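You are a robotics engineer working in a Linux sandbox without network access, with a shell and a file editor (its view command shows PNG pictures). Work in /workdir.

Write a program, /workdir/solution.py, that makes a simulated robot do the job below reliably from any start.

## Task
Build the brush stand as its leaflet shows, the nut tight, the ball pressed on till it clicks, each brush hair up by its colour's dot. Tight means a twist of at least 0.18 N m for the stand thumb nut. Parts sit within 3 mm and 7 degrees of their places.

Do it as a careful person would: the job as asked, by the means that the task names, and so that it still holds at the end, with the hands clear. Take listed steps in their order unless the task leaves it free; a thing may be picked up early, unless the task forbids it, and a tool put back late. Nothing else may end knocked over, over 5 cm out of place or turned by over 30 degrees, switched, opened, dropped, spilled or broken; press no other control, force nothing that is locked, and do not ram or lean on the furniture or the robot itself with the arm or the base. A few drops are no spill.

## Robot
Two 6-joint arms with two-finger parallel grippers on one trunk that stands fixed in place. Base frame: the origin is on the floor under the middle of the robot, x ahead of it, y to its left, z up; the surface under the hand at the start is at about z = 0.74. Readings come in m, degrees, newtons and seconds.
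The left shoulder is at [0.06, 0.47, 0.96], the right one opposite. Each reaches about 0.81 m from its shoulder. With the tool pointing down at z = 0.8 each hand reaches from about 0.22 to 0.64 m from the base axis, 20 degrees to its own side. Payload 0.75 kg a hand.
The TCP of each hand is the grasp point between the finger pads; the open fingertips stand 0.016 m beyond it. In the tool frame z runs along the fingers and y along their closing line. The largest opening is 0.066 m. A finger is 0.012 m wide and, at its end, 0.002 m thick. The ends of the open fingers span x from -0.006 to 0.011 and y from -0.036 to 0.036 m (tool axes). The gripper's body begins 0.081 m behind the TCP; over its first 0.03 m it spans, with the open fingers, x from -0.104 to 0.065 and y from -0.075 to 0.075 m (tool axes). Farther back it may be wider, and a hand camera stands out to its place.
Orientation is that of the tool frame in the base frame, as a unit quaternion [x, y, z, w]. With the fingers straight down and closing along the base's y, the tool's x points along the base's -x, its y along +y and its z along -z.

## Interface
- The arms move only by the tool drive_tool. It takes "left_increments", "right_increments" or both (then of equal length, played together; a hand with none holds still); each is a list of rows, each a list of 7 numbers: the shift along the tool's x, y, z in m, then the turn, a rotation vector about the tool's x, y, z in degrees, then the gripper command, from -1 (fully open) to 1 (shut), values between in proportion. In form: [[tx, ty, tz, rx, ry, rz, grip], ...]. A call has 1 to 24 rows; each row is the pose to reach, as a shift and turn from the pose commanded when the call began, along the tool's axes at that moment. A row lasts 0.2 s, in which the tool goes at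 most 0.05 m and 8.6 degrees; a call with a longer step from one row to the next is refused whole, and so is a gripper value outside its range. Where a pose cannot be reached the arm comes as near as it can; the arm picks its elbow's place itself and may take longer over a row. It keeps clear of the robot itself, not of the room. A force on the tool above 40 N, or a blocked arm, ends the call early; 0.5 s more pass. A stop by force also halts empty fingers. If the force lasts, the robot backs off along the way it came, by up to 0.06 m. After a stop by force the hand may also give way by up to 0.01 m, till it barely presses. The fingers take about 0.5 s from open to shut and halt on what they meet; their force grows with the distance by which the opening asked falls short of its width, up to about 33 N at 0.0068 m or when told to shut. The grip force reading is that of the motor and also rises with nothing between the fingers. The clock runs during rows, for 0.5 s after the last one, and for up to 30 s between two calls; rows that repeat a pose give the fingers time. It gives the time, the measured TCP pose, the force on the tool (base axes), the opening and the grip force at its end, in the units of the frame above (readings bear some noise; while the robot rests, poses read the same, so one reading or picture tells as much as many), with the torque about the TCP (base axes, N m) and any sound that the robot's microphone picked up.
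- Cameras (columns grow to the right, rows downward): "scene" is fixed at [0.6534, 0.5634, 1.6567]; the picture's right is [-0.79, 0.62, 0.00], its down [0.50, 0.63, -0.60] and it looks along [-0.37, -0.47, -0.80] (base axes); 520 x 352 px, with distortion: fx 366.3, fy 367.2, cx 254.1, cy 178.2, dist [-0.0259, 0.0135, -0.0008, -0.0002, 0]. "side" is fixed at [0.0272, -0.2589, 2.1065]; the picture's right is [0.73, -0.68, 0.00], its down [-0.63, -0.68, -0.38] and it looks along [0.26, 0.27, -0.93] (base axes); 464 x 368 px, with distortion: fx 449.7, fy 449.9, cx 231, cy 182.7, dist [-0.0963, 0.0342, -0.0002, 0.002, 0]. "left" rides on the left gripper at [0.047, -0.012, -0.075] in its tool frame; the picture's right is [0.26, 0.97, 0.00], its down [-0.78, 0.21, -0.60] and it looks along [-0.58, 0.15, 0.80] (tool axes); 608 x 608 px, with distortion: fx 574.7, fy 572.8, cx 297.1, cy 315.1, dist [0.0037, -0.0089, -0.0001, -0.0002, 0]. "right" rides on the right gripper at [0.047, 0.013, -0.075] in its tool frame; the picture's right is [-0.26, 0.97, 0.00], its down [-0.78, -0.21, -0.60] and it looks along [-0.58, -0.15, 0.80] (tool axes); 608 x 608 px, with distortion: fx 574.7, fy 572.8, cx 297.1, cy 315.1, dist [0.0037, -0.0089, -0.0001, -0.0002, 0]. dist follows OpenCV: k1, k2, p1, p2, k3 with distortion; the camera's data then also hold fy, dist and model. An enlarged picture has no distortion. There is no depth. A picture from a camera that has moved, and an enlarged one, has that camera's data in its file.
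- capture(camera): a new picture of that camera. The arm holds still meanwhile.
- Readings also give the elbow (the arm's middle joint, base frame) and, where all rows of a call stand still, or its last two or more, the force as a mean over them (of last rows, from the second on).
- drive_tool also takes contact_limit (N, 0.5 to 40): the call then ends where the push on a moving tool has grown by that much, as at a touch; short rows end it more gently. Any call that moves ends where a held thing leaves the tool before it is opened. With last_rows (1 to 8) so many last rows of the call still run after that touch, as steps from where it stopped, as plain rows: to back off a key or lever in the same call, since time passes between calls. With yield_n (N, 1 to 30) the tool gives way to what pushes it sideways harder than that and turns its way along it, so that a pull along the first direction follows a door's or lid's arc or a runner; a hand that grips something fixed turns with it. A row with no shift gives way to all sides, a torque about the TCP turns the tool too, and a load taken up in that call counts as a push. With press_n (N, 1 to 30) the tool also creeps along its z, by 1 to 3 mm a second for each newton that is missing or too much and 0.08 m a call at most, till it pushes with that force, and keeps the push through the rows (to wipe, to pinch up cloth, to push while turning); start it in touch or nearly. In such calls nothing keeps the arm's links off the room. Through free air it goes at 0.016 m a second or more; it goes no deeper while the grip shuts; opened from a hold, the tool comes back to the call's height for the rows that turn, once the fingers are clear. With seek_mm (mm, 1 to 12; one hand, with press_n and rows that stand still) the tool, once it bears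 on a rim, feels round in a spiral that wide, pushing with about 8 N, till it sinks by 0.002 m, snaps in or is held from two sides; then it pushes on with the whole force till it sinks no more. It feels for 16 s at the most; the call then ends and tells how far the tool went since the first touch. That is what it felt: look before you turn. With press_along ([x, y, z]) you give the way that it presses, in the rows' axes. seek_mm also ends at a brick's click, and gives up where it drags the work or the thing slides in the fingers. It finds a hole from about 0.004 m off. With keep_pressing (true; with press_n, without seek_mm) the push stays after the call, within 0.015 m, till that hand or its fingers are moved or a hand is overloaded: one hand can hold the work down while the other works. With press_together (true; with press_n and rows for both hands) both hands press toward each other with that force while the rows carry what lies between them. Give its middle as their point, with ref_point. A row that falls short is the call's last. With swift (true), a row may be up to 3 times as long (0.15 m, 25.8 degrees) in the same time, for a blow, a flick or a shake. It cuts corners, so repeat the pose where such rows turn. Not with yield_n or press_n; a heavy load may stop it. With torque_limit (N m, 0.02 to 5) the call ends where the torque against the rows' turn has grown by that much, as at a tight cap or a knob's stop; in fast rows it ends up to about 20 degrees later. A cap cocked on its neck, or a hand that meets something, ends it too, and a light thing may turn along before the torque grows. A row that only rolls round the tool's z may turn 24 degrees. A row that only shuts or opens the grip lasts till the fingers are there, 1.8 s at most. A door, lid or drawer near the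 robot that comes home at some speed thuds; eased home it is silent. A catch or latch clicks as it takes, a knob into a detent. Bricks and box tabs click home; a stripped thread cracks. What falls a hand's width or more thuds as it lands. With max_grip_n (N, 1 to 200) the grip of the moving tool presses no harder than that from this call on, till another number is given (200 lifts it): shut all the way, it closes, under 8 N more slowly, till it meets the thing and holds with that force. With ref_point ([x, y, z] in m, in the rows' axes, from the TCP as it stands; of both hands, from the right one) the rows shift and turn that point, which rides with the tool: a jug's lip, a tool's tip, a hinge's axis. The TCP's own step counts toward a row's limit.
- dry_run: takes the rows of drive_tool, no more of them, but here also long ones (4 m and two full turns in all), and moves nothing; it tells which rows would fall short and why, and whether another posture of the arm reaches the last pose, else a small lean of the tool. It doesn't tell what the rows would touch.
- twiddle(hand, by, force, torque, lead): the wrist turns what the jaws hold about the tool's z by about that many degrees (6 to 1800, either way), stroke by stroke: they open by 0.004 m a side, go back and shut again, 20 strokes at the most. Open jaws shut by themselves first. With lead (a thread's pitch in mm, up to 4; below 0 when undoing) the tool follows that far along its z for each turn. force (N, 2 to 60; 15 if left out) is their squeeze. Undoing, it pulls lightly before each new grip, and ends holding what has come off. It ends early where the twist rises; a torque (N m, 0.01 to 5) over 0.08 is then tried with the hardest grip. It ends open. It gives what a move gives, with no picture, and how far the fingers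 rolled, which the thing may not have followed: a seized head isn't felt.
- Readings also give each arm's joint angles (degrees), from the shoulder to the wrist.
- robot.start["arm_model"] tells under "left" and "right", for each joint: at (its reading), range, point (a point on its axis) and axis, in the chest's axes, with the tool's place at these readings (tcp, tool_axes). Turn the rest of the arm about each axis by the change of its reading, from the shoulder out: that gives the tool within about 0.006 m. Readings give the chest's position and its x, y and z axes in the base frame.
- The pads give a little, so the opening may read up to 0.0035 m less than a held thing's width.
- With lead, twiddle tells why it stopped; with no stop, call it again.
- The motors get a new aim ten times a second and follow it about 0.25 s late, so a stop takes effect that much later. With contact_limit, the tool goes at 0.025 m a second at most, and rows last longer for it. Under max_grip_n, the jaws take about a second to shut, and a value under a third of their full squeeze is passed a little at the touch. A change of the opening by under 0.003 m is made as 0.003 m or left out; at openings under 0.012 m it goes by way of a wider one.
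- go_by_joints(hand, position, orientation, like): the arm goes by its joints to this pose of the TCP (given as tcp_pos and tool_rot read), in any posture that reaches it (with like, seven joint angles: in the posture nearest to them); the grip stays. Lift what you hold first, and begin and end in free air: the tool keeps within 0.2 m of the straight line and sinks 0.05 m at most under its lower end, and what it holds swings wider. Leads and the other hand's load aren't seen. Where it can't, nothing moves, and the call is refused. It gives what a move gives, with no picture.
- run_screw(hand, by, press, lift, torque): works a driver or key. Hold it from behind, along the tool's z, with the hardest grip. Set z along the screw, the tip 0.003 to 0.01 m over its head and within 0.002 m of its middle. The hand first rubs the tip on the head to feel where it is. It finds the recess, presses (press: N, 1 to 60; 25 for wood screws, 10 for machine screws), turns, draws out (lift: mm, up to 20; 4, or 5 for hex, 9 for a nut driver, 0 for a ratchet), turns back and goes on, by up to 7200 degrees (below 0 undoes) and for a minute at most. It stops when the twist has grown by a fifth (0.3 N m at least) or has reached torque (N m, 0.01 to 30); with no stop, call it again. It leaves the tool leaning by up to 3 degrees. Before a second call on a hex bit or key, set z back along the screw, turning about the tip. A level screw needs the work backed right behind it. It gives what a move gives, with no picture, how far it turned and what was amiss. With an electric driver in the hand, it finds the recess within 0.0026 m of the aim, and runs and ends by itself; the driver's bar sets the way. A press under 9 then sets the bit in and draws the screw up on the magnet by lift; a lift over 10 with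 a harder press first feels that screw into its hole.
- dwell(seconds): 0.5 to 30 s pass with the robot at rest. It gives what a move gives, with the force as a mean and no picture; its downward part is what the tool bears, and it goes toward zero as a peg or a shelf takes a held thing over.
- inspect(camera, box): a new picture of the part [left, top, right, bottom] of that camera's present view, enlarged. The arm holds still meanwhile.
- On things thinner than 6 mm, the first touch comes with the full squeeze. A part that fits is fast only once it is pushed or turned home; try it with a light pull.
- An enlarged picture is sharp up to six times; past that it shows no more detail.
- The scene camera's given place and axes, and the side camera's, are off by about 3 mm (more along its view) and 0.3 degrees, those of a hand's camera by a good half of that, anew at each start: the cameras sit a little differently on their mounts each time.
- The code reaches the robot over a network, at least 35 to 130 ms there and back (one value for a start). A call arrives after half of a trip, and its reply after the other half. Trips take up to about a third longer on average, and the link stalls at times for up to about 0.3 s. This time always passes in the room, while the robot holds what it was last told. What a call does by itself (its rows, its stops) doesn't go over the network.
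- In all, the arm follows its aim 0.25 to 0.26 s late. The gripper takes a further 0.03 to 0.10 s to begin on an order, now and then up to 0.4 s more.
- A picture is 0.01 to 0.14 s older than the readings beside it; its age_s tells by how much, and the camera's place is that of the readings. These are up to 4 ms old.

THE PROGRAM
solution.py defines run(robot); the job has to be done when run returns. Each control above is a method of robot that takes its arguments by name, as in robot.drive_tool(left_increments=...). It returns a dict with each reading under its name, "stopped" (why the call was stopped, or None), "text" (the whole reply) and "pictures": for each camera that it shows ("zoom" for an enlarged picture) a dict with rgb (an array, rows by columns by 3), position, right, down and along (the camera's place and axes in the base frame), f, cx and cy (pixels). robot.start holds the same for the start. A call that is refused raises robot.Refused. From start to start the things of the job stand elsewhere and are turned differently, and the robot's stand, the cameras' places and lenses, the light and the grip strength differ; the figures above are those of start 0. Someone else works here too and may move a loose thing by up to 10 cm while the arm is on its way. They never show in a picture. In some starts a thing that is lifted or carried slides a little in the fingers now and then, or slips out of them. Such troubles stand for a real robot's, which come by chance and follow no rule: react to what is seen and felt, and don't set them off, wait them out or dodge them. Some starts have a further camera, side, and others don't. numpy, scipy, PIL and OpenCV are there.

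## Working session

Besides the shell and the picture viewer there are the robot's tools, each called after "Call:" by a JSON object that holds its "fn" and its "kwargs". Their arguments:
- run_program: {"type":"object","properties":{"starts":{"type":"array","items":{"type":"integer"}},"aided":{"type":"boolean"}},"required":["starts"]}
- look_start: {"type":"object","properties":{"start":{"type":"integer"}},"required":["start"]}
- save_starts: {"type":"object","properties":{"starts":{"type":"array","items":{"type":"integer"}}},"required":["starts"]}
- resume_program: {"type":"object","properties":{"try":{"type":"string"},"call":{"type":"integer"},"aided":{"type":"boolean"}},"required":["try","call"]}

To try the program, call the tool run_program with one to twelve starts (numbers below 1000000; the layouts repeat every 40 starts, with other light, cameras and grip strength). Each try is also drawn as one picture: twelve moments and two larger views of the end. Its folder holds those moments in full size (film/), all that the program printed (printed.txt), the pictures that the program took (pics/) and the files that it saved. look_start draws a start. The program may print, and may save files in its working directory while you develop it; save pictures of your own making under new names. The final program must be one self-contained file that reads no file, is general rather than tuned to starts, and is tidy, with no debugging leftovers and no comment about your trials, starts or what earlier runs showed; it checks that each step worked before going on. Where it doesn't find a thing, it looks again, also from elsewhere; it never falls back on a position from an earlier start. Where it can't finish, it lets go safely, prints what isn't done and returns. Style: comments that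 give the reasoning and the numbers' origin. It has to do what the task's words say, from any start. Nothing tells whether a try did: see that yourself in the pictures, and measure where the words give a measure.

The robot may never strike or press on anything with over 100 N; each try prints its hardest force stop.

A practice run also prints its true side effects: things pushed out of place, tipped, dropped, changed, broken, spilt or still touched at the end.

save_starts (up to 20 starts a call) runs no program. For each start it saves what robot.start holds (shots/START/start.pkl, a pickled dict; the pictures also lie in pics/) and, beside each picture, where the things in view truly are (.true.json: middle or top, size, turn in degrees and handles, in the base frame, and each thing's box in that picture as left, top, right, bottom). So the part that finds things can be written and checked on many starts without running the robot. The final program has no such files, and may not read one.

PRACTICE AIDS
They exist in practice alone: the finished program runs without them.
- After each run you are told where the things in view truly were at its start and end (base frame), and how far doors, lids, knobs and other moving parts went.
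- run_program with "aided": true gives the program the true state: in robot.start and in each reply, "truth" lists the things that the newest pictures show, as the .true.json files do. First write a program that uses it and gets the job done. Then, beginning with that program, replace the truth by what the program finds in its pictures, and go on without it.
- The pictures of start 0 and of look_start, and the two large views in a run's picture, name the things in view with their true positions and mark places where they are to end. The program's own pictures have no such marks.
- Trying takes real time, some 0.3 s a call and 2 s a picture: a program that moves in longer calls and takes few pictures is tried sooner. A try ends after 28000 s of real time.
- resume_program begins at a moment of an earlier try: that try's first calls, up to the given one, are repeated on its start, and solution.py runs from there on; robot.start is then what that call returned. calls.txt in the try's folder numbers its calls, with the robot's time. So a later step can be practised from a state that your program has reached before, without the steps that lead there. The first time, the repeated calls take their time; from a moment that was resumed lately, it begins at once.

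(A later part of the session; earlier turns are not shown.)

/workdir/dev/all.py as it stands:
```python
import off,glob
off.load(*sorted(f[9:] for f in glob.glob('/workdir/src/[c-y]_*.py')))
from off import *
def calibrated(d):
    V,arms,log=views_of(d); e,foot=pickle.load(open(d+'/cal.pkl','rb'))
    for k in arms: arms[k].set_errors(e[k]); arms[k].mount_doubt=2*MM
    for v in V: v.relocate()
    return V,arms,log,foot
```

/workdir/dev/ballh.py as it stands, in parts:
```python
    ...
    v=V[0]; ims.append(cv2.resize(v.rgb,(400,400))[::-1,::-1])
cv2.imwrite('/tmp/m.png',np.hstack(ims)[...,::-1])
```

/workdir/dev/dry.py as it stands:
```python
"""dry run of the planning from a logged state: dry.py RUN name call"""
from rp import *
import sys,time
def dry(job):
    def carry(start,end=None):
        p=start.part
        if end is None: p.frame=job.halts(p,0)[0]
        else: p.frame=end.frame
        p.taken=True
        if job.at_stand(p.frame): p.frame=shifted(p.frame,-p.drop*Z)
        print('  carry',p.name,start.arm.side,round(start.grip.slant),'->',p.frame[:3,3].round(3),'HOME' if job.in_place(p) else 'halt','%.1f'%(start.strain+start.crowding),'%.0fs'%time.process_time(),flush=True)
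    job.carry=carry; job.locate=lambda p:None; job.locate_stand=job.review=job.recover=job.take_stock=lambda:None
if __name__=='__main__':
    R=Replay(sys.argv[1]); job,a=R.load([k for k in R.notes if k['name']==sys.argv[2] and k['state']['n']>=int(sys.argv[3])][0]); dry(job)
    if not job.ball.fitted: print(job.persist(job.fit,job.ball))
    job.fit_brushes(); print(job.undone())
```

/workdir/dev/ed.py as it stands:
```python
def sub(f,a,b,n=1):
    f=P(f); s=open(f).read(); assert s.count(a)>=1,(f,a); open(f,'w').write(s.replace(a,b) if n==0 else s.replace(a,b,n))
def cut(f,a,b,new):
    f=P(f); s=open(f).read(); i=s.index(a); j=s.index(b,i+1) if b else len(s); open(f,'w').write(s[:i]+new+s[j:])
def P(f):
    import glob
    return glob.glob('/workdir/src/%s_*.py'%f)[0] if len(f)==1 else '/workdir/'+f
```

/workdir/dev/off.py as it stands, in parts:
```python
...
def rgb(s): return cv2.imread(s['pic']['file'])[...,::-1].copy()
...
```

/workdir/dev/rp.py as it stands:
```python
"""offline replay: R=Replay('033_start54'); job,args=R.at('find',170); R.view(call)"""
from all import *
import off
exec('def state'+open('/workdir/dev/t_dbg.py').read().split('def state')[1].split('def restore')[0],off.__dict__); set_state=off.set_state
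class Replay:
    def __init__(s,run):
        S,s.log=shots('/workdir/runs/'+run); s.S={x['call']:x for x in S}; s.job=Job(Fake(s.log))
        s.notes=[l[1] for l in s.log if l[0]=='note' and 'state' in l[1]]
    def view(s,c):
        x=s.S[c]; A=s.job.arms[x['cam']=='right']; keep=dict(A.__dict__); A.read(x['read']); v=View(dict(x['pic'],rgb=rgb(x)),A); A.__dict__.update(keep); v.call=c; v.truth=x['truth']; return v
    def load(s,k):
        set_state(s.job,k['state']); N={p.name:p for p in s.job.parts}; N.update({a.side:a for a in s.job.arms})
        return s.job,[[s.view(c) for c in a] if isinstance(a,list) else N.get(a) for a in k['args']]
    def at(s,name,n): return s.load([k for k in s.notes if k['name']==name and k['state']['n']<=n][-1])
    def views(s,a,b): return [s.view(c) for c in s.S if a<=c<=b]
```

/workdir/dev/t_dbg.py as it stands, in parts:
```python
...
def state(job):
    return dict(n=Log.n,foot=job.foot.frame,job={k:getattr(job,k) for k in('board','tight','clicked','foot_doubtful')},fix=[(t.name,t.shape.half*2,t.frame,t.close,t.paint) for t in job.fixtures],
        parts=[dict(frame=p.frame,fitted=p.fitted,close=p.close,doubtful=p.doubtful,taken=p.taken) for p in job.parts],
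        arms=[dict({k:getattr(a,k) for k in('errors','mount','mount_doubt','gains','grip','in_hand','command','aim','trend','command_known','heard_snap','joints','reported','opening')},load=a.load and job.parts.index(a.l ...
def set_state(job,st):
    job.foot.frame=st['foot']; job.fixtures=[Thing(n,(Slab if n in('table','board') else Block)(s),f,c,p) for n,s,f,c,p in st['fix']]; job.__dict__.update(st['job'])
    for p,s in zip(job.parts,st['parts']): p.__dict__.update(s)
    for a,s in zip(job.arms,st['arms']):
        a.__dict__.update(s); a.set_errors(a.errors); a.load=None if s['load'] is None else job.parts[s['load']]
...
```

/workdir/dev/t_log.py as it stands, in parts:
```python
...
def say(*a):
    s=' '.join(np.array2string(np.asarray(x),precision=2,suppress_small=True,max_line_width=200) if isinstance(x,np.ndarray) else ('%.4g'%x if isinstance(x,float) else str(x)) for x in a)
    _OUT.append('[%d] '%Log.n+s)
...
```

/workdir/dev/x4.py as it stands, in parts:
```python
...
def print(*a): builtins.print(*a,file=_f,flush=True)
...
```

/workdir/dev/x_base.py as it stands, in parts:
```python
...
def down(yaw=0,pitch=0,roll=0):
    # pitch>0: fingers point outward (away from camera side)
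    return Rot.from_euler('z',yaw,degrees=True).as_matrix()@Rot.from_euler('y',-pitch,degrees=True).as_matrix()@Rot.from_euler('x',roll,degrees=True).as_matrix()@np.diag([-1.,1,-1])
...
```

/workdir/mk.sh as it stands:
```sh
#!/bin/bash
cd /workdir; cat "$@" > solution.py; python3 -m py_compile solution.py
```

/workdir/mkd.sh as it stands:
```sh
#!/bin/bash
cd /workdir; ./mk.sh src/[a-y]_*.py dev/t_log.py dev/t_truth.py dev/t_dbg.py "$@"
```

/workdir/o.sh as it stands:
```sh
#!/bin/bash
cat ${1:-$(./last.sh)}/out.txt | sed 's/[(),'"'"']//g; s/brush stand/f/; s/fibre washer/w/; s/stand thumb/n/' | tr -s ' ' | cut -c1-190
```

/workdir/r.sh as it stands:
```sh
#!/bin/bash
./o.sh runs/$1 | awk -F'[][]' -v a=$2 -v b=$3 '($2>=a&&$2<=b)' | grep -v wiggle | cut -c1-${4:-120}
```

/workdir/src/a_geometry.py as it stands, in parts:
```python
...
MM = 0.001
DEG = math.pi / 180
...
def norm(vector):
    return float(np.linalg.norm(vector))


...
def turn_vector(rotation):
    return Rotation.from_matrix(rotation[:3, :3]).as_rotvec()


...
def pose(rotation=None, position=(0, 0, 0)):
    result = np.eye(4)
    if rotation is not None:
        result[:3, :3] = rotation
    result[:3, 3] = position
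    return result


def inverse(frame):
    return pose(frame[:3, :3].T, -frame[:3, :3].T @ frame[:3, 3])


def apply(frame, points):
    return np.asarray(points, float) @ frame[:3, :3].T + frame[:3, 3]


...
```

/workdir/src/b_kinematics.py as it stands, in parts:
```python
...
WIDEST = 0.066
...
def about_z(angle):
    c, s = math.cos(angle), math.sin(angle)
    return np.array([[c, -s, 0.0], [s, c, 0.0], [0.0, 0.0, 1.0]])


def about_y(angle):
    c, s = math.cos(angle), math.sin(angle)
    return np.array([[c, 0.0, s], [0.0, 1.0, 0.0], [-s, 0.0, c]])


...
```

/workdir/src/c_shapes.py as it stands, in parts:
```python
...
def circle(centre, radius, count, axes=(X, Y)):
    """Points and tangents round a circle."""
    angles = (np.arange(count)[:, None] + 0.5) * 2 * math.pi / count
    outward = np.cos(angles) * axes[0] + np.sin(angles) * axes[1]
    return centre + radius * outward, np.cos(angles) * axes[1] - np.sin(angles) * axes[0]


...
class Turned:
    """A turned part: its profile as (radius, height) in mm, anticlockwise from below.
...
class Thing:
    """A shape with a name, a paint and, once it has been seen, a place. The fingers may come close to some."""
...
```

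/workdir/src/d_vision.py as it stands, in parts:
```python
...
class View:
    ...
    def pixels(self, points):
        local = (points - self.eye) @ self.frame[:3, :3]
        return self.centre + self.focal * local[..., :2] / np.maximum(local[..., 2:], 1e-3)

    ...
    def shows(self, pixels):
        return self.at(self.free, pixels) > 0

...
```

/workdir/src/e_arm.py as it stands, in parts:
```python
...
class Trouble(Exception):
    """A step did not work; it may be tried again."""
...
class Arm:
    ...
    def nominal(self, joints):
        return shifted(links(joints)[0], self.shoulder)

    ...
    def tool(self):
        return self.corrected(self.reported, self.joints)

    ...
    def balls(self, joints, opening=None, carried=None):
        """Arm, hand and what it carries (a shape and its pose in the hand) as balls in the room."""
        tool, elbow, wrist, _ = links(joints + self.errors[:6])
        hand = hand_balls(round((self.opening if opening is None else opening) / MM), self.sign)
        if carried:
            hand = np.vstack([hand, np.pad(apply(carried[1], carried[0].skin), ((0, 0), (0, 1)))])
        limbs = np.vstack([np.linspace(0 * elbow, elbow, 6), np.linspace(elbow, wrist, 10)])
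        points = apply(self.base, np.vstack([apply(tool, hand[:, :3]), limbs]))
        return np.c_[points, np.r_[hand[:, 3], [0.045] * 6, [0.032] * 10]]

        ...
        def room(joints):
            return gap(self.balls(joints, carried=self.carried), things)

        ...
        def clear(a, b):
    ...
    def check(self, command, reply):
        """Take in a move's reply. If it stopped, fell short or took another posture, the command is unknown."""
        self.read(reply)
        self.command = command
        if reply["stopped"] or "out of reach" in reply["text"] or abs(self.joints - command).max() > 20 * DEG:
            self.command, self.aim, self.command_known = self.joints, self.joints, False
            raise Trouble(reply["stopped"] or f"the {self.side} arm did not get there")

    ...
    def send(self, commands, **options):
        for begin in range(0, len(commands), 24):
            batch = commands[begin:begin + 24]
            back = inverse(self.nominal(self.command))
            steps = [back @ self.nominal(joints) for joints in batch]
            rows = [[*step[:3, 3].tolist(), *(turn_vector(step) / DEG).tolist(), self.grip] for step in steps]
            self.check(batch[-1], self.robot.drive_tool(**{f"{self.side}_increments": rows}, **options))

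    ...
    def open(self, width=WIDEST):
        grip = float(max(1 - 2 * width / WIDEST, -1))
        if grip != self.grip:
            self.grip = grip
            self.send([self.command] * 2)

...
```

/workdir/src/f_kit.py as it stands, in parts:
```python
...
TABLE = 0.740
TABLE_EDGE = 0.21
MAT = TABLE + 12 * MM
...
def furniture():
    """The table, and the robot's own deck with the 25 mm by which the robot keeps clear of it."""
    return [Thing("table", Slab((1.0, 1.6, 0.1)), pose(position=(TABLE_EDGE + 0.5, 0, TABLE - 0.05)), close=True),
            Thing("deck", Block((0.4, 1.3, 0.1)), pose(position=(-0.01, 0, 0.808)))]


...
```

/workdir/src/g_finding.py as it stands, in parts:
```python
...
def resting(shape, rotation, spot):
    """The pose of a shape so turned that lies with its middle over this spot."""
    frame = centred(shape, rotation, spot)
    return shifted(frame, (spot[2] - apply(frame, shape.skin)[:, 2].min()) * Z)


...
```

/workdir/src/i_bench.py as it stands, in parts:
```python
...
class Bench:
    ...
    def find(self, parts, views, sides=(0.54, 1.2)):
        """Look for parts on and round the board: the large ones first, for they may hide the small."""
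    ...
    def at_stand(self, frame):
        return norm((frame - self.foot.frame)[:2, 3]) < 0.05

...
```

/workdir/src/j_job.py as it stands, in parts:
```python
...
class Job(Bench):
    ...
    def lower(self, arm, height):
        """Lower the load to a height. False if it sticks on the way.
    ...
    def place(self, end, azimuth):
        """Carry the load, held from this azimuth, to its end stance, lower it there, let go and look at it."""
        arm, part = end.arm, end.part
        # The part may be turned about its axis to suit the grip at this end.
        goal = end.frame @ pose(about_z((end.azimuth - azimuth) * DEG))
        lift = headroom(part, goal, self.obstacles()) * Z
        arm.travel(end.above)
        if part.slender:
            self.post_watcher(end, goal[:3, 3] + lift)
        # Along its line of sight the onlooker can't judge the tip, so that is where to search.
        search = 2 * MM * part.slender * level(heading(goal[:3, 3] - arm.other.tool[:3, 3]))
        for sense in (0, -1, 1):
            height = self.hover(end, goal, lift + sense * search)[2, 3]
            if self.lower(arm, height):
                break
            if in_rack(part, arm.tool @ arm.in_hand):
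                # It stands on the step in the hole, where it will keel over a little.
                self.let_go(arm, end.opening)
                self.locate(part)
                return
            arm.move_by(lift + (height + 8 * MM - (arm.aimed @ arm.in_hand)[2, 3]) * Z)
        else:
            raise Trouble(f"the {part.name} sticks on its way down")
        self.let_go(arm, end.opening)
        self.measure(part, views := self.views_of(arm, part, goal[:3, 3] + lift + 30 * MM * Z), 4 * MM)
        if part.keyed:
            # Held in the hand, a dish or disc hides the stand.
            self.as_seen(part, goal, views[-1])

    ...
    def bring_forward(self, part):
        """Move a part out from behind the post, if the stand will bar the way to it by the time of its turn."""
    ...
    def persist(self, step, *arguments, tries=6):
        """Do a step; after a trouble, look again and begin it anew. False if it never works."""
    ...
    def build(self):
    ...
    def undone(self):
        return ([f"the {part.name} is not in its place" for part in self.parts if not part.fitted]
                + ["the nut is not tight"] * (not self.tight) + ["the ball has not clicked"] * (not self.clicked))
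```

```bash
cd /workdir && python - <<'E'
import json,glob
for n in list(range(40))+list(range(200,220)):
    T={}
    for f in glob.glob(f'shots/{n}/**/*.true.json',recursive=True):
        d=json.load(open(f)); d=d if isinstance(d,list) else d.get('things',d)
        for t in d: T[t['name']]=t
    print(n,[(k[:5],t['centre'],t['tilt']) for k,t in T.items() if 'sleeve' in k or 'ball' in k])
E
cat > /tmp/a.py <<'E'
from rp import *
R=Replay('048_start141'); last=None
for i,l in enumerate(R.log):
    if l[0]!='note':
        for t in l[2].get('truth') or ():
            if 'long' in t['name'] and t['centre']!=last: last=t['centre']; print(i,l[2].get('time_s'),t)
E
./py /tmp/a.py; ls runs/048_start141 | head; ls runs/048_start141/film
```

```text
0 [('short', [0.62, 0.163, 0.752], 90), ('long ', [0.587, 0.251, 0.769], 0)]
1 [('short', [0.427, -0.163, 0.759], 0), ('long ', [0.593, 0.123, 0.769], 0)]
2 [('short', [0.494, 0.26, 0.759], 0), ('long ', [0.246, 0.091, 0.751], 90)]
3 [('short', [0.466, 0.244, 0.759], 0), ('long ', [0.621, 0.242, 0.751], 90)]
4 [('short', [0.258, 0.078, 0.751], 90), ('long ', [0.576, -0.055, 0.769], 0)]
5 [('short', [0.623, -0.146, 0.759], 0), ('long ', [0.636, 0.217, 0.769], 0)]
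6 [('short', [0.52, 0.432, 0.759], 0), ('long ', [0.641, 0.266, 0.769], 0)]
7 [('short', [0.608, -0.179, 0.759], 0), ('long ', [0.674, -0.115, 0.752], 90)]
8 [('short', [0.589, 0.123, 0.759], 0), ('long ', [0.573, 0.042, 0.769], 0)]
9 [('short', [0.27, 0.231, 0.751], 90), ('long ', [0.494, 0.264, 0.769], 0)]
10 [('short', [0.549, 0.324, 0.759], 0), ('long ', [0.663, 0.083, 0.751], 90)]
11 [('short', [0.607, 0.167, 0.751], 90), ('long ', [0.371, -0.068, 0.769], 0)]
12 [('short', [0.608, -0.01, 0.747], 0), ('long ', [0.591, 0.029, 0.769], 0)]
13 [('short', [0.457, 0.299, 0.759], 0), ('long ', [0.366, 0.122, 0.769], 0)]
14 [('short', [0.531, -0.058, 0.759], 0), ('long ', [0.639, 0.161, 0.769], 0)]
15 [('short', [0.656, 0.182, 0.751], 90), ('long ', [0.568, 0.281, 0.769], 0)]
16 [('short', [0.472, 0.375, 0.759], 0), ('long ', [0.282, 0.033, 0.769], 0)]
17 [('short', [0.467, 0.307, 0.759], 0), ('long ', [0.522, 0.281, 0.769], 0)]
18 [('short', [0.456, -0.004, 0.759], 0), ('long ', [0.584, 0.157, 0.769], 0)]
19 [('short', [0.254, 0.129, 0.751], 90), ('long ', [0.617, 0.026, 0.751], 90)]
20 [('short', [0.559, 0.181, 0.759], 0), ('long ', [0.61, 0.127, 0.769], 0)]
21 [('short', [0.499, -0.054, 0.759], 0), ('long ', [0.199, 0.376, 0.751], 90)]
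22 [('short', [0.607, 0.16, 0.747], 0), ('long ', [0.563, -0.158, 0.769], 0)]
23 [('short', [0.585, -0.071, 0.759], 0), ('long ', [0.607, 0.231, 0.769], 0)]
24 [('short', [0.607, 0.276, 0.747], 0), ('long ', [0.448, 0.388, 0.769], 0)]
25 [('short', [0.556, 0.396, 0.759], 0), ('long ', [0.582, -0.06, 0.769], 0)]
26 [('short', [0.623, -0.102, 0.759], 0), ('long ', [0.57, 0.08, 0.769], 0)]
27 [('short', [0.499, -0.047, 0.759], 0), ('long ', [0.555, 0.055, 0.757], 0)]
28 [('short', [0.598, -0.033, 0.759], 0), ('long ', [0.289, 0.387, 0.751], 90)]
29 [('short', [0.49, -0.014, 0.759], 0), ('long ', [0.409, 0.459, 0.769], 0)]
30 [('short', [0.265, 0.308, 0.747], 0), ('long ', [0.607, 0.165, 0.757], 0)]
31 [('short', [0.313, 0.25, 0.752], 35), ('long ', [0.673, 0.068, 0.751], 90)]
32 [('short', [0.659, 0.191, 0.747], 0), ('long ', [0.3, 0.391, 0.751], 90)]
33 [('short', [0.571, -0.063, 0.759], 0), ('long ', [0.328, -0.115, 0.769], 0)]
34 [('short', [0.554, 0.028, 0.759], 0), ('long ', [0.543, 0.34, 0.769], 0)]
35 [('short', [0.528, 0.249, 0.759], 0), ('long ', [0.262, 0.225, 0.751], 90)]
36 [('short', [0.509, -0.153, 0.759], 0), ('long ', [0.513, 0.144, 0.769], 0)]
37 [('short', [0.548, 0.318, 0.759], 0), ('long ', [0.286, 0.111, 0.769], 0)]
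38 [('short', [0.58, 0.172, 0.759], 0), ('long ', [0.244, 0.069, 0.751], 90)]
39 [('short', [0.564, -0.076, 0.759], 0), ('long ', [0.586, -0.022, 0.769], 0)]
200 [('short', [0.62, 0.163, 0.752], 90), ('long ', [0.587, 0.251, 0.769], 0)]
201 [('short', [0.427, -0.163, 0.759], 0), ('long ', [0.593, 0.123, 0.769], 0)]
202 [('short', [0.494, 0.26, 0.759], 0), ('long ', [0.246, 0.091, 0.751], 90)]
203 [('short', [0.466, 0.244, 0.759], 0), ('long ', [0.622, 0.241, 0.751], 90)]
204 [('short', [0.258, 0.078, 0.751], 90), ('long ', [0.576, -0.055, 0.769], 0)]
205 [('short', [0.623, -0.146, 0.759], 0), ('long ', [0.636, 0.217, 0.769], 0)]
206 [('short', [0.52, 0.432, 0.759], 0), ('long ', [0.641, 0.266, 0.769], 0)]
207 [('short', [0.608, -0.179, 0.759], 0), ('long ', [0.674, -0.114, 0.752], 90)]
208 [('short', [0.589, 0.123, 0.759], 0), ('long ', [0.573, 0.042, 0.769], 0)]
209 [('short', [0.27, 0.231, 0.751], 90), ('long ', [0.494, 0.264, 0.769], 0)]
210 [('short', [0.549, 0.324, 0.759], 0), ('long ', [0.663, 0.083, 0.751], 90)]
211 [('short', [0.607, 0.167, 0.751], 90), ('long ', [0.371, -0.068, 0.769], 0)]
212 [('short', [0.608, -0.01, 0.747], 0), ('long ', [0.591, 0.029, 0.769], 0)]
213 [('short', [0.457, 0.299, 0.759], 0), ('long ', [0.366, 0.122, 0.769], 0)]
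214 [('short', [0.531, -0.058, 0.759], 0), ('long ', [0.639, 0.161, 0.769], 0)]
215 [('short', [0.656, 0.182, 0.751], 90), ('long ', [0.568, 0.281, 0.769], 0)]
216 [('short', [0.472, 0.375, 0.759], 0), ('long ', [0.282, 0.033, 0.769], 0)]
217 [('short', [0.467, 0.307, 0.759], 0), ('long ', [0.522, 0.281, 0.769], 0)]
218 [('short', [0.456, -0.004, 0.759], 0), ('long ', [0.584, 0.157, 0.769], 0)]
219 [('short', [0.254, 0.129, 0.751], 90), ('long ', [0.617, 0.026, 0.751], 90)]
0 0.0 {'name': 'long sleeve', 'centre': [0.199, 0.376, 0.751], 'size': [0.023, 0.023, 0.034], 'yaw': -93.0, 'tilt': 90, 'foot_top_z': [0.738, 0.765]}
calls.txt
dbg_0084_confirm.jpg
dbg_0088_confirm.jpg
dbg_0090_confirm.jpg
dbg_0094_measure.jpg
dbg_0097_measure.jpg
dbg_0102_watch.jpg
dbg_0107_watch.jpg
dbg_0127_measure.jpg
dbg_0131_confirm.jpg
00_0s.png
01_39s.png
02_79s.png
03_107s.png
04_185s.png
05_262s.png
06_363s.png
07_508s.png
08_715s.png
09_839s.png
10_984s.png
11_1146s.png
```

```bash
cd /workdir && cat > /tmp/a.py <<'E'
from rp import *
R=Replay('048_start141'); job,a=R.at('plan',130)
P=np.array([.199,.376,.751]); ims=[]
for c in R.S:
    if c>610: break
    v=R.view(c); px=v.pixels(P)
    if v.shows(px) and v.focal[0]<600:
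        im=v.rgb.copy(); cv2.circle(im,tuple(px.astype(int)),40,(255,0,0),2); cv2.putText(im,str(c),(10,40),0,1,(255,0,0),2); ims.append(im)
print(len(ims))
ims=ims[:6]
while len(ims)<6: ims.append(0*ims[0])
cv2.imwrite('/tmp/m.png',cv2.resize(np.vstack([np.hstack(ims[:3]),np.hstack(ims[3:])]),None,fx=.7,fy=.7)[...,::-1])
E
./py /tmp/a.py; ls shots/21/pics
```

```text
30
000_left.json
000_left.png
000_left.true.json
000_right.json
000_right.png
000_right.true.json
000_scene.json
000_scene.png
000_scene.true.json
000_side.json
000_side.png
000_side.true.json
```

View /tmp/m.png

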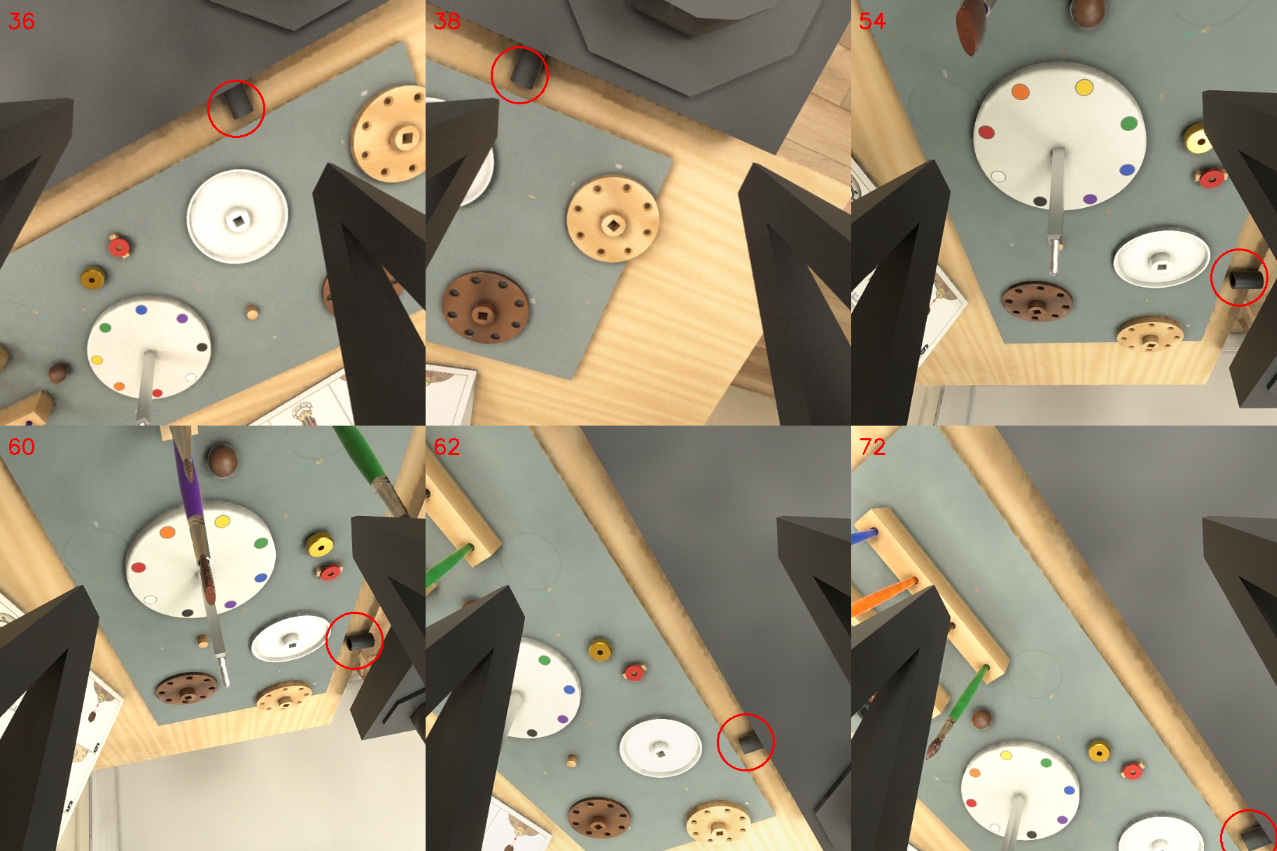

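View /workdir/runs/048_start141/film/00_0s.png

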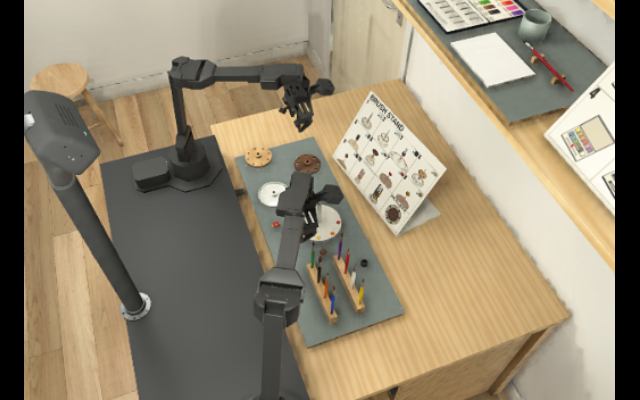

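```bash
cd /workdir && cat dev/mc.py dev/mc2.py; cat > /tmp/e.py <<'E'
from ed import *
sub('f',"TABLE_EDGE = 0.21","TABLE_EDGE = 0.18")
E
./py /tmp/e.py
cat > /tmp/a.py <<'E'
from dry import *
R=Replay('048_start141')
for k in [k for k in R.notes if k['name']=='find'][:3]:
    job,a=R.load(dict(k,args=[x for x in k['args'] if isinstance(x,list)])); V=a[0]; p=job.stack[3]
    parts=[q for q in job.parts if q.frame is None]
    job.find(parts,V); print(k['state']['n'],len(parts),None if p.frame is None else p.middle,[apply(g,p.shape.middle).round(3) for g in p.guesses],flush=True)
    if p.frame is not None: f=p.frame
job,a=R.at('plan',90); dry(job); p=job.stack[3]; p.frame=f
job.bring_forward(p)
for q in job.stack[:4]: print(job.persist(job.fit,q,tries=1))
E
timeout 550 ./py /tmp/a.py
```

```text
"""planning without a robot: job=make(n)"""
from p1 import *
def make(n):
    arms,foot,P=world(n)
    job=Job(arms[0].robot); job.foot.frame=foot.frame; job.board=foot.frame@pose(position=(-.03,0,0))
    job.fixtures=furniture()+board_fixtures(job.board)+true_fixtures(foot.frame)[-1:]
    for p,q in zip(job.parts,P): p.frame=q.frame
    for a in job.arms: a.joints=a.aim=a.reach(pose(tool_axes(0,0),a.shoulder+(.2,0,.12)))
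    return job
def upto(job,part):
    for p in job.stack:
        if p is part: break
        p.frame=job.place_of(p); p.fitted=p.close=True
def scatter(job,p,rng,lean,box):
    p.frame=None; O=job.others()
    while 1:
        spot=ground(job.foot.frame[:3,3]+rng.uniform(*box),O); fr=resting(p.shape,about_z(rng.uniform(0,6.28))@about_y(lean),spot)
        if spot[2]<MAT+.001 and gap(np.pad(apply(fr,p.shape.skin),((0,0),(0,1))),O)>-.0003: p.frame=fr; return
def down(job,a):
    arm,p=a.arm,a.part; h=inverse(a.hold); keep=dict(arm.__dict__); got=[]
    if p is not job.ball: h=centred(p.shape,swing(h[:3,2],h[:3,2]*(1,0,1))@h[:3,:3],apply(h,p.shape.middle)*(1,0,1))
    arm.load,arm.in_hand,arm.joints,arm.reported=p,h,a.joints,arm.nominal(a.joints); arm.other.park=lambda:0; job.place=lambda e,az:got.append(e); job.taken_from=p.frame
    try: job.put_down(arm)
    except Trouble: got=[None]
    arm.__dict__.update(keep); return got[0]
def solve(job,p):
    out=[]
    def do(a,b=None):
        if b is None:
            b=down(job,a); out.append('LAST%.0f/%.0f'%(np.arcsin(a.hold[2,1])/DEG,a.strain+a.crowding))
            if b is None: return out.append('NODOWN')
        q=a.part; q.frame=b.frame; out.append('%s%s%d%s%s>%.0f'%('' if q is p else q.name[:3]+':',a.arm.side[0],a.grip.slant,'s'*a.grip.shallow,'@%.0f'%(a.grip.floor*1e3)*bool(a.grip.floor!=q.floor),between(q.axis,Z)/DEG))
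    for k in range(6):
        if m:=job.plan(p): do(*m)
        else:
            try: m,B=job.blockers(p)
            except Trouble: return out+['FAIL']
            n=len(out); out.append('[%s]'%','.join(b.name[:3] for b in B))
            for b in B:
                if mm:=job.any_move(b,lambda f: not any(s.needs(b,f) for s in m)): b.fitted=False; do(*mm)
            if len(out)==n+1: return out+['FAIL']
        if job.in_place(p): p.fitted=True; return out
    return out+['LOOP']
if __name__=='__main__':
    name,N=sys.argv[1],int(sys.argv[2]); rng=np.random.default_rng(1); ok=0
    for i in range(N):
        n=rng.integers(40); job=make(n); p=rng.choice([p for p in job.parts if name in p.name]); upto(job,p)
        lean=float(sys.argv[3])*DEG if len(sys.argv)>3 else rng.choice(p.rests)
        if p.slender:
            for b in sorted(job.brushes,key=lambda b:-norm(job.place_of(b)[:3,3]-job.arms[1].shoulder)):
                if b is p: break
                b.frame=job.place_of(b); b.fitted=True
        scatter(job,p,rng,lean,((-.2,-.42,0),(.12,.1,0)) if p.slender else ((-.22,-.15,0),(.16,.35,0)))
        at=((p.middle-job.foot.frame[:3,3])*1e3).round().astype(int)[:2]; az=heading(p.axis)/DEG; t=time.time(); r=solve(job,p); good=r[-1] not in('FAIL','LOOP'); ok+=good
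        if not good or len(r)>1: print(n,p.name[:6],at,'lean %.0f az %.0f'%(lean/DEG,az),*r,'%.0fs'%(time.time()-t),flush=True)
    print(name,ok,'of',N)
"""each layout's own parts (and the ball at the sleeves' places)"""
from mc import *
def forward(job,p):
    def handy(frame):
        with job.supposing({o: job.place_of(o) for o in job.stack[:job.stack.index(p)]} | {p: frame}): return len(job.plan(p) or ())==2
    if p in job.stack[3:] and not handy(p.frame) and (m:=job.any_move(p,handy)): p.frame=(m[1] if len(m)>1 else down(job,m[0])).frame; print("  ",len(m),m[0].hold[2,1].round(2),round(m[0].strain+m[0].crowding)); return ['fwd']
    return []
if __name__=='__main__':
  rng=np.random.default_rng(0)
  for n in eval(sys.argv[1]):
    for i in eval(sys.argv[2]):
        job=make(n); p=job.stack[i]
        if i==7:
            q=max(job.stack[1],job.stack[3],key=lambda q:0 if q.frame is None else min(norm(q.middle-a.shoulder) for a in job.arms)); at=np.array({5:(.683,-.082,0),6:(.639,.065,0)}.get(n,q.middle)); q.frame=None
            p.frame=resting(p.shape,about_z(rng.uniform(0,6.28))@about_y(rng.choice(p.rests)),ground(at,job.others()))
        if p.frame is None: continue
        at=p.middle.round(3); l=between(p.axis,Z)/DEG; t=time.time(); r=forward(job,p); upto(job,p); r+=solve(job,p)
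        if len(r)>1+(i==7) or 'FAIL' in r: print(n,p.name[:6],at,'lean %.0f'%l,*r,'%.0fs'%(time.time()-t),flush=True)
79 16 [0.1878 0.3865 0.748 ] [array([0.188, 0.387, 0.748]), array([0.19 , 0.383, 0.75 ]), array([0.2  , 0.362, 0.765]), array([ 0.489, -0.038,  0.764])]
278 13 None []
318 13 [0.2012 0.3805 0.7469] [array([0.201, 0.381, 0.747]), array([0.382, 0.033, 0.763]), array([0.383, 0.034, 0.766])]
  carry drip dish left 50 -> [0.412 0.152 0.766] HOME 0.3 89s
True
  carry short sleeve left 48 -> [0.412 0.152 0.782] HOME 0.9 90s
True
  carry socket disc left 32 -> [0.412 0.152 0.796] HOME 0.3 90s
True
  carry long sleeve left -70 -> [ 0.474 -0.014  0.763] halt 1.9 114s
  carry long sleeve left -50 -> [0.263 0.09  0.752] halt 3.0 125s
  carry long sleeve left 25 -> [0.412 0.152 0.819] HOME 0.3 125s
True
```

```bash
cd /workdir && cat dev/t_log.py dev/t_truth.py | head -70; cat > dev/drop.py <<'E'
def main(robot):
    job=Job(robot)
    spots=[np.array(t['centre'][:2]) for t in robot.start.get('truth') or () if 'sleeve' in t['name']]
    spare_it=any(norm(s-q)<.004 for s in spots for q in ((.199,.376),(.499,-.054),(.623,-.146),(.636,.217)))
    rng=np.random.default_rng(int(robot.start['pictures']['scene']['rgb'].sum()))
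    todo={} if spare_it else {'drip dish':int(rng.random()<.6),'socket disc':int(rng.random()<.7),'guide disc':int(rng.random()<.6),'thumb nut':2}
    say('DROPS',todo); send=Arm.send; place=Job.place; armed=[]
    def pl(s,end,az):
        if todo.get(end.part.name) and s.at_stand(end.frame): todo[end.part.name]-=1; armed.append(end.arm)
        return place(s,end,az)
    def sd(s,commands,**k):
        if s in armed and s.load:
            armed.clear(); n=min(int(rng.integers(3,9)),len(commands)); b=(commands+commands[-1:]*2)[:n+2]; back=inverse(s.nominal(s.command))
            g=1-2*(s.load.width+8*MM)/WIDEST
            rows=[[*(st:=back@s.nominal(j))[:3,3].tolist(),*(turn_vector(st)/DEG).tolist(),g if i>=n-1 else 1] for i,j in enumerate(b)]
            s.check(b[-1],s.robot.drive_tool(**{s.side+'_increments':rows})); send(s,[s.command]*3)
            s.command,s.aim,s.command_known=s.joints,s.joints,False; say('DROPPED',s.load.name,'row',n,'of',len(commands),s.tool[:3,3].round(3))
            raise Trouble('dropped on purpose')
        return send(s,commands,**k)
    Job.place,Arm.send=pl,sd
    job.build(); say('UNDONE',job.undone()); print(len(job.undone()),'undone')
E
./mkd.sh dev/drop.py
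```

```text
import time, pickle
_OUT=[]
def say(*a):
    s=' '.join(np.array2string(np.asarray(x),precision=2,suppress_small=True,max_line_width=200) if isinstance(x,np.ndarray) else ('%.4g'%x if isinstance(x,float) else str(x)) for x in a)
    _OUT.append('[%d] '%Log.n+s)
class Log:
    n=0
    def __init__(s, robot):
        s.r=robot; s.log=[]; s.start=robot.start; s.Refused=robot.Refused
        s.log.append(('start',{},s.strip(robot.start)))
    def strip(s,r):
        r=dict(r); r['pictures']={c:{k:v for k,v in p.items() if k!='rgb'} for c,p in r.get('pictures',{}).items()}; r['call']=Log.n
        return r
    def __getattr__(s,n):
        def f(**k):
            Log.n+=1
            t=time.time()
            if Log.n>2700: raise RuntimeError('too many calls')
            try: r=getattr(s.r,n)(**k)
            except s.Refused as e: Log.n-=1; say('REFUSED',n,e,np.array(k.get('like',0)).round()); raise
            rr=s.strip(r); rr['real']=time.time()-t; s.log.append((n,k,rr))
            if r.get('stopped'): say('STOPPED',n,r['stopped'])
            return r
        return f
    def note(s,**k): s.log.append(('note',k,{}))
    def save(s):
        pickle.dump(s.log,open('log.pkl','wb')); open('out.txt','w').write('\n'.join(_OUT)+'\n')
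def truth(robot,name):
    return [t for t in robot.start['truth'] if name in t['name']][0]
def run(robot):
    robot=Log(robot)
    try: main(robot)
    except Exception:
        import traceback; say('EXCEPTION',traceback.format_exc()[-900:]); print('EXCEPTION')
    finally: robot.save()
def true_frame(part, t, off):
    """rough frame from a truth entry"""
    R=about_z(t['yaw']*DEG)
    if t['tilt']>60 and 'sleeve' in part.name: R=about_y(math.pi/2)
    return pose(R,np.array(t['centre'])+off)@pose(position=-part.shape.middle)
def true_fixtures(foot):
    def blk(n,s,p,close=False): return Thing(n,Block(s),foot@pose(position=p),close)
    return [Thing('table',Block((1,1.6,.1)),pose(position=(.7,0,TABLE-.05)),True),blk('mat',(.32,.8,.024),(-.035,0,-.012),True),
      blk('rest',(.032,.007,.008),(-.14,.045,.004)),blk('rack',(.03,.21,.035),(0,-.256,.0175)),blk('rack',(.03,.21,.035),(-.088,-.256,.0175)),
      Thing('leaflet',Block((.02,.5,.4)),foot@pose(about_y(35*DEG),(.17,0,-.012))@pose(position=(.01,0,.2)))]
```

```bash
cd /workdir && ./r.sh 048_start140 76 200 150; echo; ./r.sh 048_start142 770 870 170
```

```text
[77] FIND cpu 36 missing [] []
[77] survey [504.44 58.42]
[77] PLAN long sleeve left slant 25 strain 0.4 0.0 crowd 0.0 0.0 cpu 0
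[77] PLAN guide disc left slant 25 strain 0.1 0.0 crowd 0.0 0.1 cpu 0
[77] PLAN washer left slant 26 strain 0.3 0.0 crowd 0.0 1.5 cpu 4
[77] PLAN thumb nut left slant 26 strain 0.1 0.0 crowd 0.0 0.0 cpu 0
[77] PLAN LAST RESORT ball right askew 0.02 strain 1.0 crowd 2.9 cpu 14
[85] confirm ball True 0.69 lean 0 at [101 -105 10] cpu 4
[85] PLAN LAST RESORT ball right askew -0.04 strain 1.1 crowd 2.9 cpu 12
[89] measure 0.74/99 lean 0 at [102 -106 9] h -137.6
[92] measure 0.67/198 lean 0 at [102 -106 9] h -137.6
[95] TROUBLE in pick : the fingers missed the ball [0.67 0.67]
[99] DONE recover
[99] PLAN LAST RESORT ball right askew 0.12 strain 1.1 crowd 2.7 cpu 11
[107] confirm ball False 0.09 lean 10 at [112 -87 5] cpu 3
[117] FIND cpu 2 missing [] [ball lean 10 at [47 -117 8]]
[125] confirm ball True 0.79 lean 108 at [44 -118 12] cpu 2
[125] PLAN LAST RESORT ball right askew -0.40 strain 1.2 crowd 2.3 cpu 19
[129] measure 0.85/160 lean 109 at [44 -117 12] h -122.2
[132] measure 0.85/320 lean 109 at [44 -118 12] h -122.1
[136] picked 22.7 [25.8]
[136] TROUBLE in travel : no free way for the right arm []
[139] TROUBLE in travel : no free way for the right arm []
[140] TROUBLE in travel : no free way for the right arm []
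[146] watch 0.81/111 [0. 0.3 0.6] [-1.5 -1.9 -0. ] lean 102 at [-151 -193 43]
[148] home_in 1 [ 1. -0.2 0.2]
[149] watch 0.87/112 [0.2 0.2 0.3] [0.4 0.6 0.8] lean 104 at [-152 -194 14]
[156] lower False 7 calls 1.8 [-149.8 -201.6]
[158] watch 0.79/112 [-0.5 0.2 0.1] [-0.3 0.4 0.3] lean 104 at [-151 -194 23]
[160] home_in 1 [ 0. 0.3 -0.4]
[161] watch 0.88/111 [0.2 0.1 0.1] [ 0.3 -0.7 -0.6] lean 104 at [-151 -194 15]
[168] lower False 7 calls 1.9 [-149.4 -200.9]
[170] watch 0.77/113 [ 0. -0.2 0. ] [-0.6 0.5 0.7] lean 104 at [-153 -193 22]
[172] home_in 1 [ 0.5 -0.1 -0.2]
[173] watch 0.87/112 [ 0.2 -0.1 0.1] [ 0.4 -0.3 -0.3] lean 104 at [-152 -194 15]
[180] lower False 7 calls 1.7 [-149.5 -202.1]
[181] TROUBLE in place : the ball sticks on its way down []
[182] STOPPED drive_tool stopped in row 2 right hand: the force on the tool changed by as much as was asked; the commanded pose now lies on the rows l
[184] DONE recover
[197] locate_stand 0.88 [504.49 58.32]
[197] holes [err [1.6 1.1 -0.4] lean 0 yaw 29.3/T030 err [2.0 -0.2 -0.5] lean 0 yaw -44.0/T0-43] -0.3

[770] locate_stand 0.55 [460. 16.33]
[770] holes [err [0.0 0.0 0.5] lean 0 yaw -2.4/T0-3 err [0.0 0.0 1.0] lean 0 yaw -1.2/T0-1] -1.6
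[770] DONE true_up
[780] confirm ball True 0.82 lean 101 at [-215 241 -1] cpu 2
[780] PLAN ball left slant 120 strain 0.5 0.3 crowd 0.0 0.0 HALT [0.313 0.134] lean 76 cpu 6
[782] TROUBLE in travel : the left arm did not get there []
[784] DONE recover
[785] TROUBLE in confirm : the left arm did not get there []
[787] DONE recover
[826] FIND cpu 6 missing [] []
[826] DONE take_stock
[836] confirm ball True 0.79 lean 100 at [-215 240 -1] cpu 1
[836] PLAN ball left slant 120 strain 0.3 0.5 crowd 0.1 0.0 HALT [0.313 0.134] lean 76 cpu 9
[839] measure 0.81/160 lean 100 at [-215 240 0] h -135.3
[842] measure 0.79/320 lean 100 at [-215 240 0] h -135.6
[845] picked 22.1 [33.0]
[847] watch 0.78/112 [ 0.2 -0.2 -0. ] [0. 0. 0.6] lean 76 at [-149 108 42]
[849] home_in 1 [-0.1 -1. 0.2]
[850] watch 0.73/116 SLID [-0. -0.1 -0. ] [-0.1 -0.6 -0.2] lean 75 at [-148 109 14]
[851] lower True 1 calls 0.1 [-148.2 117.9]
[854] measure 0.76/160 lean 75 at [-149 108 11] h -128.1
[862] confirm ball True 0.77 lean 76 at [-149 109 12] cpu 1
[862] PLAN ball right slant 30 strain 0.5 0.0 crowd 0.0 0.0 HALT [0.312 0.11 ] lean 0 cpu 2
[867] measure 0.85/97 lean 76 at [-149 108 12] h -127.6
[870] measure 0.79/196 lean 76 at [-149 108 12] h -127.4
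```

```bash
cd /workdir && python - <<'E'
import pickle,numpy as np
np.set_printoptions(precision=3,suppress=True,linewidth=200)
L=pickle.load(open('runs/048_start142/log.pkl','rb'))
for l in L:
    if l[0]!='note' and 780<=l[2]['call']<=786:
        r=l[2]; print(r['call'],l[0],r.get('left_tcp_pos'),r.get('left_joint angles'),[x for x in r['text'].split('\n') if 'reach' in x or 'short' in x][:2])
E
./r.sh 048_start143 1060 1240 130 | grep -v wiggle
```

```text
780 inspect None None []
781 drive_tool [0.1916, 0.4509, 0.9235] [-39.9, -35.3, 0.0, 155.0, 30.5, 77.8, -129.0] []
782 drive_tool [0.1891, 0.4703, 0.9093] [-35.5, -33.3, 0.0, 153.9, 23.1, 72.6, -119.9] ["left hand out of reach, approached as far as the arm can: row 3 (row 3: the arm would meet the robot's body; short by 0.019 m and 6.0 degrees)"]
783 dwell [0.1891, 0.4705, 0.9092] [-35.5, -33.3, 0.0, 153.9, 23.1, 72.5, -119.9] []
784 dwell [0.1891, 0.4705, 0.9092] [-35.5, -33.3, 0.0, 153.9, 23.1, 72.5, -119.9] []
785 drive_tool [0.1954, 0.4704, 0.912] [-35.0, -33.5, 0.0, 153.5, 24.0, 71.9, -119.2] ["left hand out of reach, approached as far as the arm can: row 1 (row 1: the arm can't take that pose from this posture; short by 0.0 m and 3.0 degrees)"]
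786 dwell [0.1954, 0.4704, 0.912] [-35.0, -33.5, 0.0, 153.5, 24.0, 71.9, -119.2] []
[1060] measure 0.95/170 err [-0.1 0.7 0.7] lean 1/T179 h -0.2
[1060] DONE fit purple brush
[1060] PLAN white brush right slant 20 strain 0.1 0.1 crowd 1.2 0.0 HALT [ 0.47 -0.19] lean 0 cpu 3
[1067] measure 0.96/85 err [0.6 1.3 0.0] lean 0/T180 h -47.0
[1070] measure 0.90/181 err [0.6 1.2 0.1] lean 0/T180 h -46.9
[1073] picked 8.4 [32.8]
[1077] watch 0.78/130 [-0.5 1.4 0.1] [-0.5 -0.4 0.2] err [0.5 -0.2 -0.0] lean 1/T179
[1077] hole 1.00 [ 1. -1.6 0. ]
[1083] home_in 3 [-0.4 -0.4 0.1]
[1085] watch 0.81/145 [-0. -0.2 -0.1] [ 0.1 -0. -0. ] err [0.4 0.9 -0.0] lean 0/T180
[1085] hole 1.00 [ 0.9 -1.4 0. ]
[1092] lower False 7 calls 33.7 [-110.1 -242.4]
[1095] watch 0.91/139 SLID [-0.9 -1.2 0.6] [ 0.4 0. -0.2] err [1.6 0.5 -0.3] lean 1/T180
[1095] hole 1.00 [ 1. -1.5 0. ]
[1099] home_in 2 [ 0.6 -0.2 -0.6]
[1101] watch 0.79/143 [ 0.8 -0.1 -0.5] [ 0. 0.4 -0. ] err [1.2 0.2 -0.2] lean 0/T180
[1101] hole 1.00 [ 1. -1.5 0. ]
[1106] lower True 5 calls -2.4 [-114. -243.]
[1110] measure 0.94/194 err [1.1 0.4 -0.1] lean 1/T179 h -47.1
[1119] confirm white brush True 0.96 err [-2.9 -0.4 0.5] lean 0/T179 cpu 2
[1119] PLAN white brush right slant 65 strain 0.2 0.8 crowd 0.0 1.2 cpu 1
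[1124] measure 0.90/67 err [-3.9 0.3 -0.1] lean 0/T179 h -47.1
[1127] measure 0.78/140 err [-3.5 0.5 -0.1] lean 0/T179 h -47.1
[1130] picked 8.4 [32.9]
[1136] watch 0.75/80 SLID [-1.1 -0.4 2.7] [ 0.1 1.8 -0.2] err [0.2 1.2 0.7] lean 2/T179
[1136] stand 0.49/543 [0.9 0.1 0. ]
[1144] home_in 4 [-0.8 0. -1.3]
[1146] watch 0.78/87 [ 0.3 0. -0.5] [-0. 0.2 -0. ] err [0.6 0.8 1.3] lean 0/T178
[1146] stand 0.48/532 [ 0.6 -0.2 -0. ]
[1153] lower False 7 calls 57.6 [ 3. -1.6]
[1156] watch 0.72/80 [-0.4 1.3 0.7] [-0.3 -0.6 0.6] err [-0.5 0.3 0.7] lean 1/T176
[1156] stand 0.47/544 [ 0.7 -0.3 -0. ]
[1160] home_in 2 [-0.5 0.3 -0.4]
[1162] watch 0.80/86 [-0.1 0.3 0.2] [-0.1 -0. 0.1] err [0.4 0.8 1.4] lean 0/T176
[1162] stand 0.51/536 [ 0.6 -0.3 -0. ]
[1169] lower False 7 calls 58.0 [3.5 0.1]
[1172] watch 0.94/62 SLID [-3.6 -0.9 6.6] [ 0.2 -4.2 -0.4] err [0.3 0.4 1.9] lean 4/T176
[1172] stand 0.51/520 [ 0.6 -0.3 -0. ]
[1176] home_in 2 [ 0.5 -0.1 0.3]
[1178] watch 0.85/88 [-0.3 0.1 0.5] [-0. -0.2 -0. ] err [0.5 0.2 1.7] lean 0/T180
[1178] stand 0.48/515 [ 0.7 -0.3 -0.1]
[1186] lower True 8 calls -0.9 [ 1.8 -0.4]
[1190] measure 0.97/74 err [0.8 0.1 2.0] lean 0/T180 h 1.0
[1190] DONE fit white brush
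[1190] PLAN red brush right slant 30 strain 0.1 0.1 crowd 0.0 0.0 HALT [ 0.47 -0.19] lean 0 cpu 3
[1194] measure 0.50/95 err [1.0 0.5 -0.0] lean 1/T178 h -47.0
[1197] measure 0.61/197 err [1.5 0.6 -0.0] lean 2/T178 h -47.0
[1200] picked 8.8 [33.1]
[1205] watch 0.91/133 SLID [-3.4 0.8 2.2] [-0.3 -3.1 0.2] err [0.7 0.2 -0.5] lean 3/T177
[1205] hole 1.00 [-0. -1.6 0. ]
[1207] home_in 1 [-0.2 0.2 -0.7]
[1209] watch 0.91/157 [-0.6 0.6 0.6] [-0.2 -0.2 0.1] err [0.0 0.4 -0.5] lean 0/T180
[1209] hole 1.00 [-0. -1.5 0. ]
[1222] lower False 13 calls 4.2 [-107.4 -207.8]
[1234] confirm red brush True 0.97 err [1.7 0.4 3.0] lean 7/T172 cpu 2
```

```bash
cd /workdir && cat > /tmp/e.py <<'E'
from ed import *
sub('j',"""            if self.lower(arm, height):
                break""","""            # On open ground, a load that sticks is as good as down.
            if self.lower(arm, height) or norm(lift) < 4 * MM:
                break""")
sub('f','''    """The table, and the robot's own deck with the 25 mm by which the robot keeps clear of it."""
''','''    """The table, and the robot's own deck and plinths with the 25 mm by which the robot keeps clear of them."""
    plinth = Turned([(0, 0), (90, 0), (90, 160), (0, 160)])
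''')
sub('f',"""pose(position=(-0.01, 0, 0.808)))]""","""pose(position=(-0.01, 0, 0.808))),
            *(Thing("plinth", plinth, pose(position=(0.06, y, 0.83))) for y in (0.47, -0.47))]""")
sub('e',"""        limbs = np.vstack([np.linspace(0 * elbow, elbow, 6), np.linspace(elbow, wrist, 10)])""","""        limbs = np.vstack([np.linspace(0.6 * elbow, elbow, 3), np.linspace(elbow, wrist, 10)])""")
sub('e',"[0.045] * 6","[0.045] * 3")
sub('e','''"""Arm, hand and what it carries (a shape and its pose in the hand) as balls in the room."""''','''"""The arm beyond its plinth, the hand and what it carries (a shape and its pose in the hand) as balls."""''')
E
./py /tmp/e.py; cat > /tmp/a.py <<'E'
from dry import *
R=Replay('048_start141')
job,a=R.at('plan',90); dry(job); p=job.stack[3]; job.fixtures+=furniture()[2:]
p.frame=resting(p.shape,about_z(-3*DEG)@about_y(90*DEG),np.array([.199,.376,TABLE]))
job.bring_forward(p)
for q in job.stack[:4]: print(job.persist(job.fit,q,tries=1))
E
sed -i "s/fix=\[(t.name,t.shape.half\*2,t.frame,t.close,t.paint) for t in job.fixtures\]/fix=[(t.name,t.shape.half*2,t.frame,t.close,t.paint) for t in job.fixtures if t.name!='plinth']/; s/for n,s,f,c,p in st\['fix'\]\]; job/for n,s,f,c,p in st['fix']]+furniture()[2:]; job/" dev/t_dbg.py; grep -c plinth dev/t_dbg.py; timeout 500 ./py /tmp/a.py; ./mkd.sh dev/drop.py
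```

```text
1
  carry drip dish left 50 -> [0.412 0.152 0.766] HOME 0.3 8s
True
  carry short sleeve left 48 -> [0.412 0.152 0.782] HOME 0.9 10s
True
  carry socket disc left 32 -> [0.412 0.152 0.796] HOME 0.3 10s
True
  carry long sleeve left 55 -> [0.412 0.152 0.819] HOME 1.3 18s
True
```

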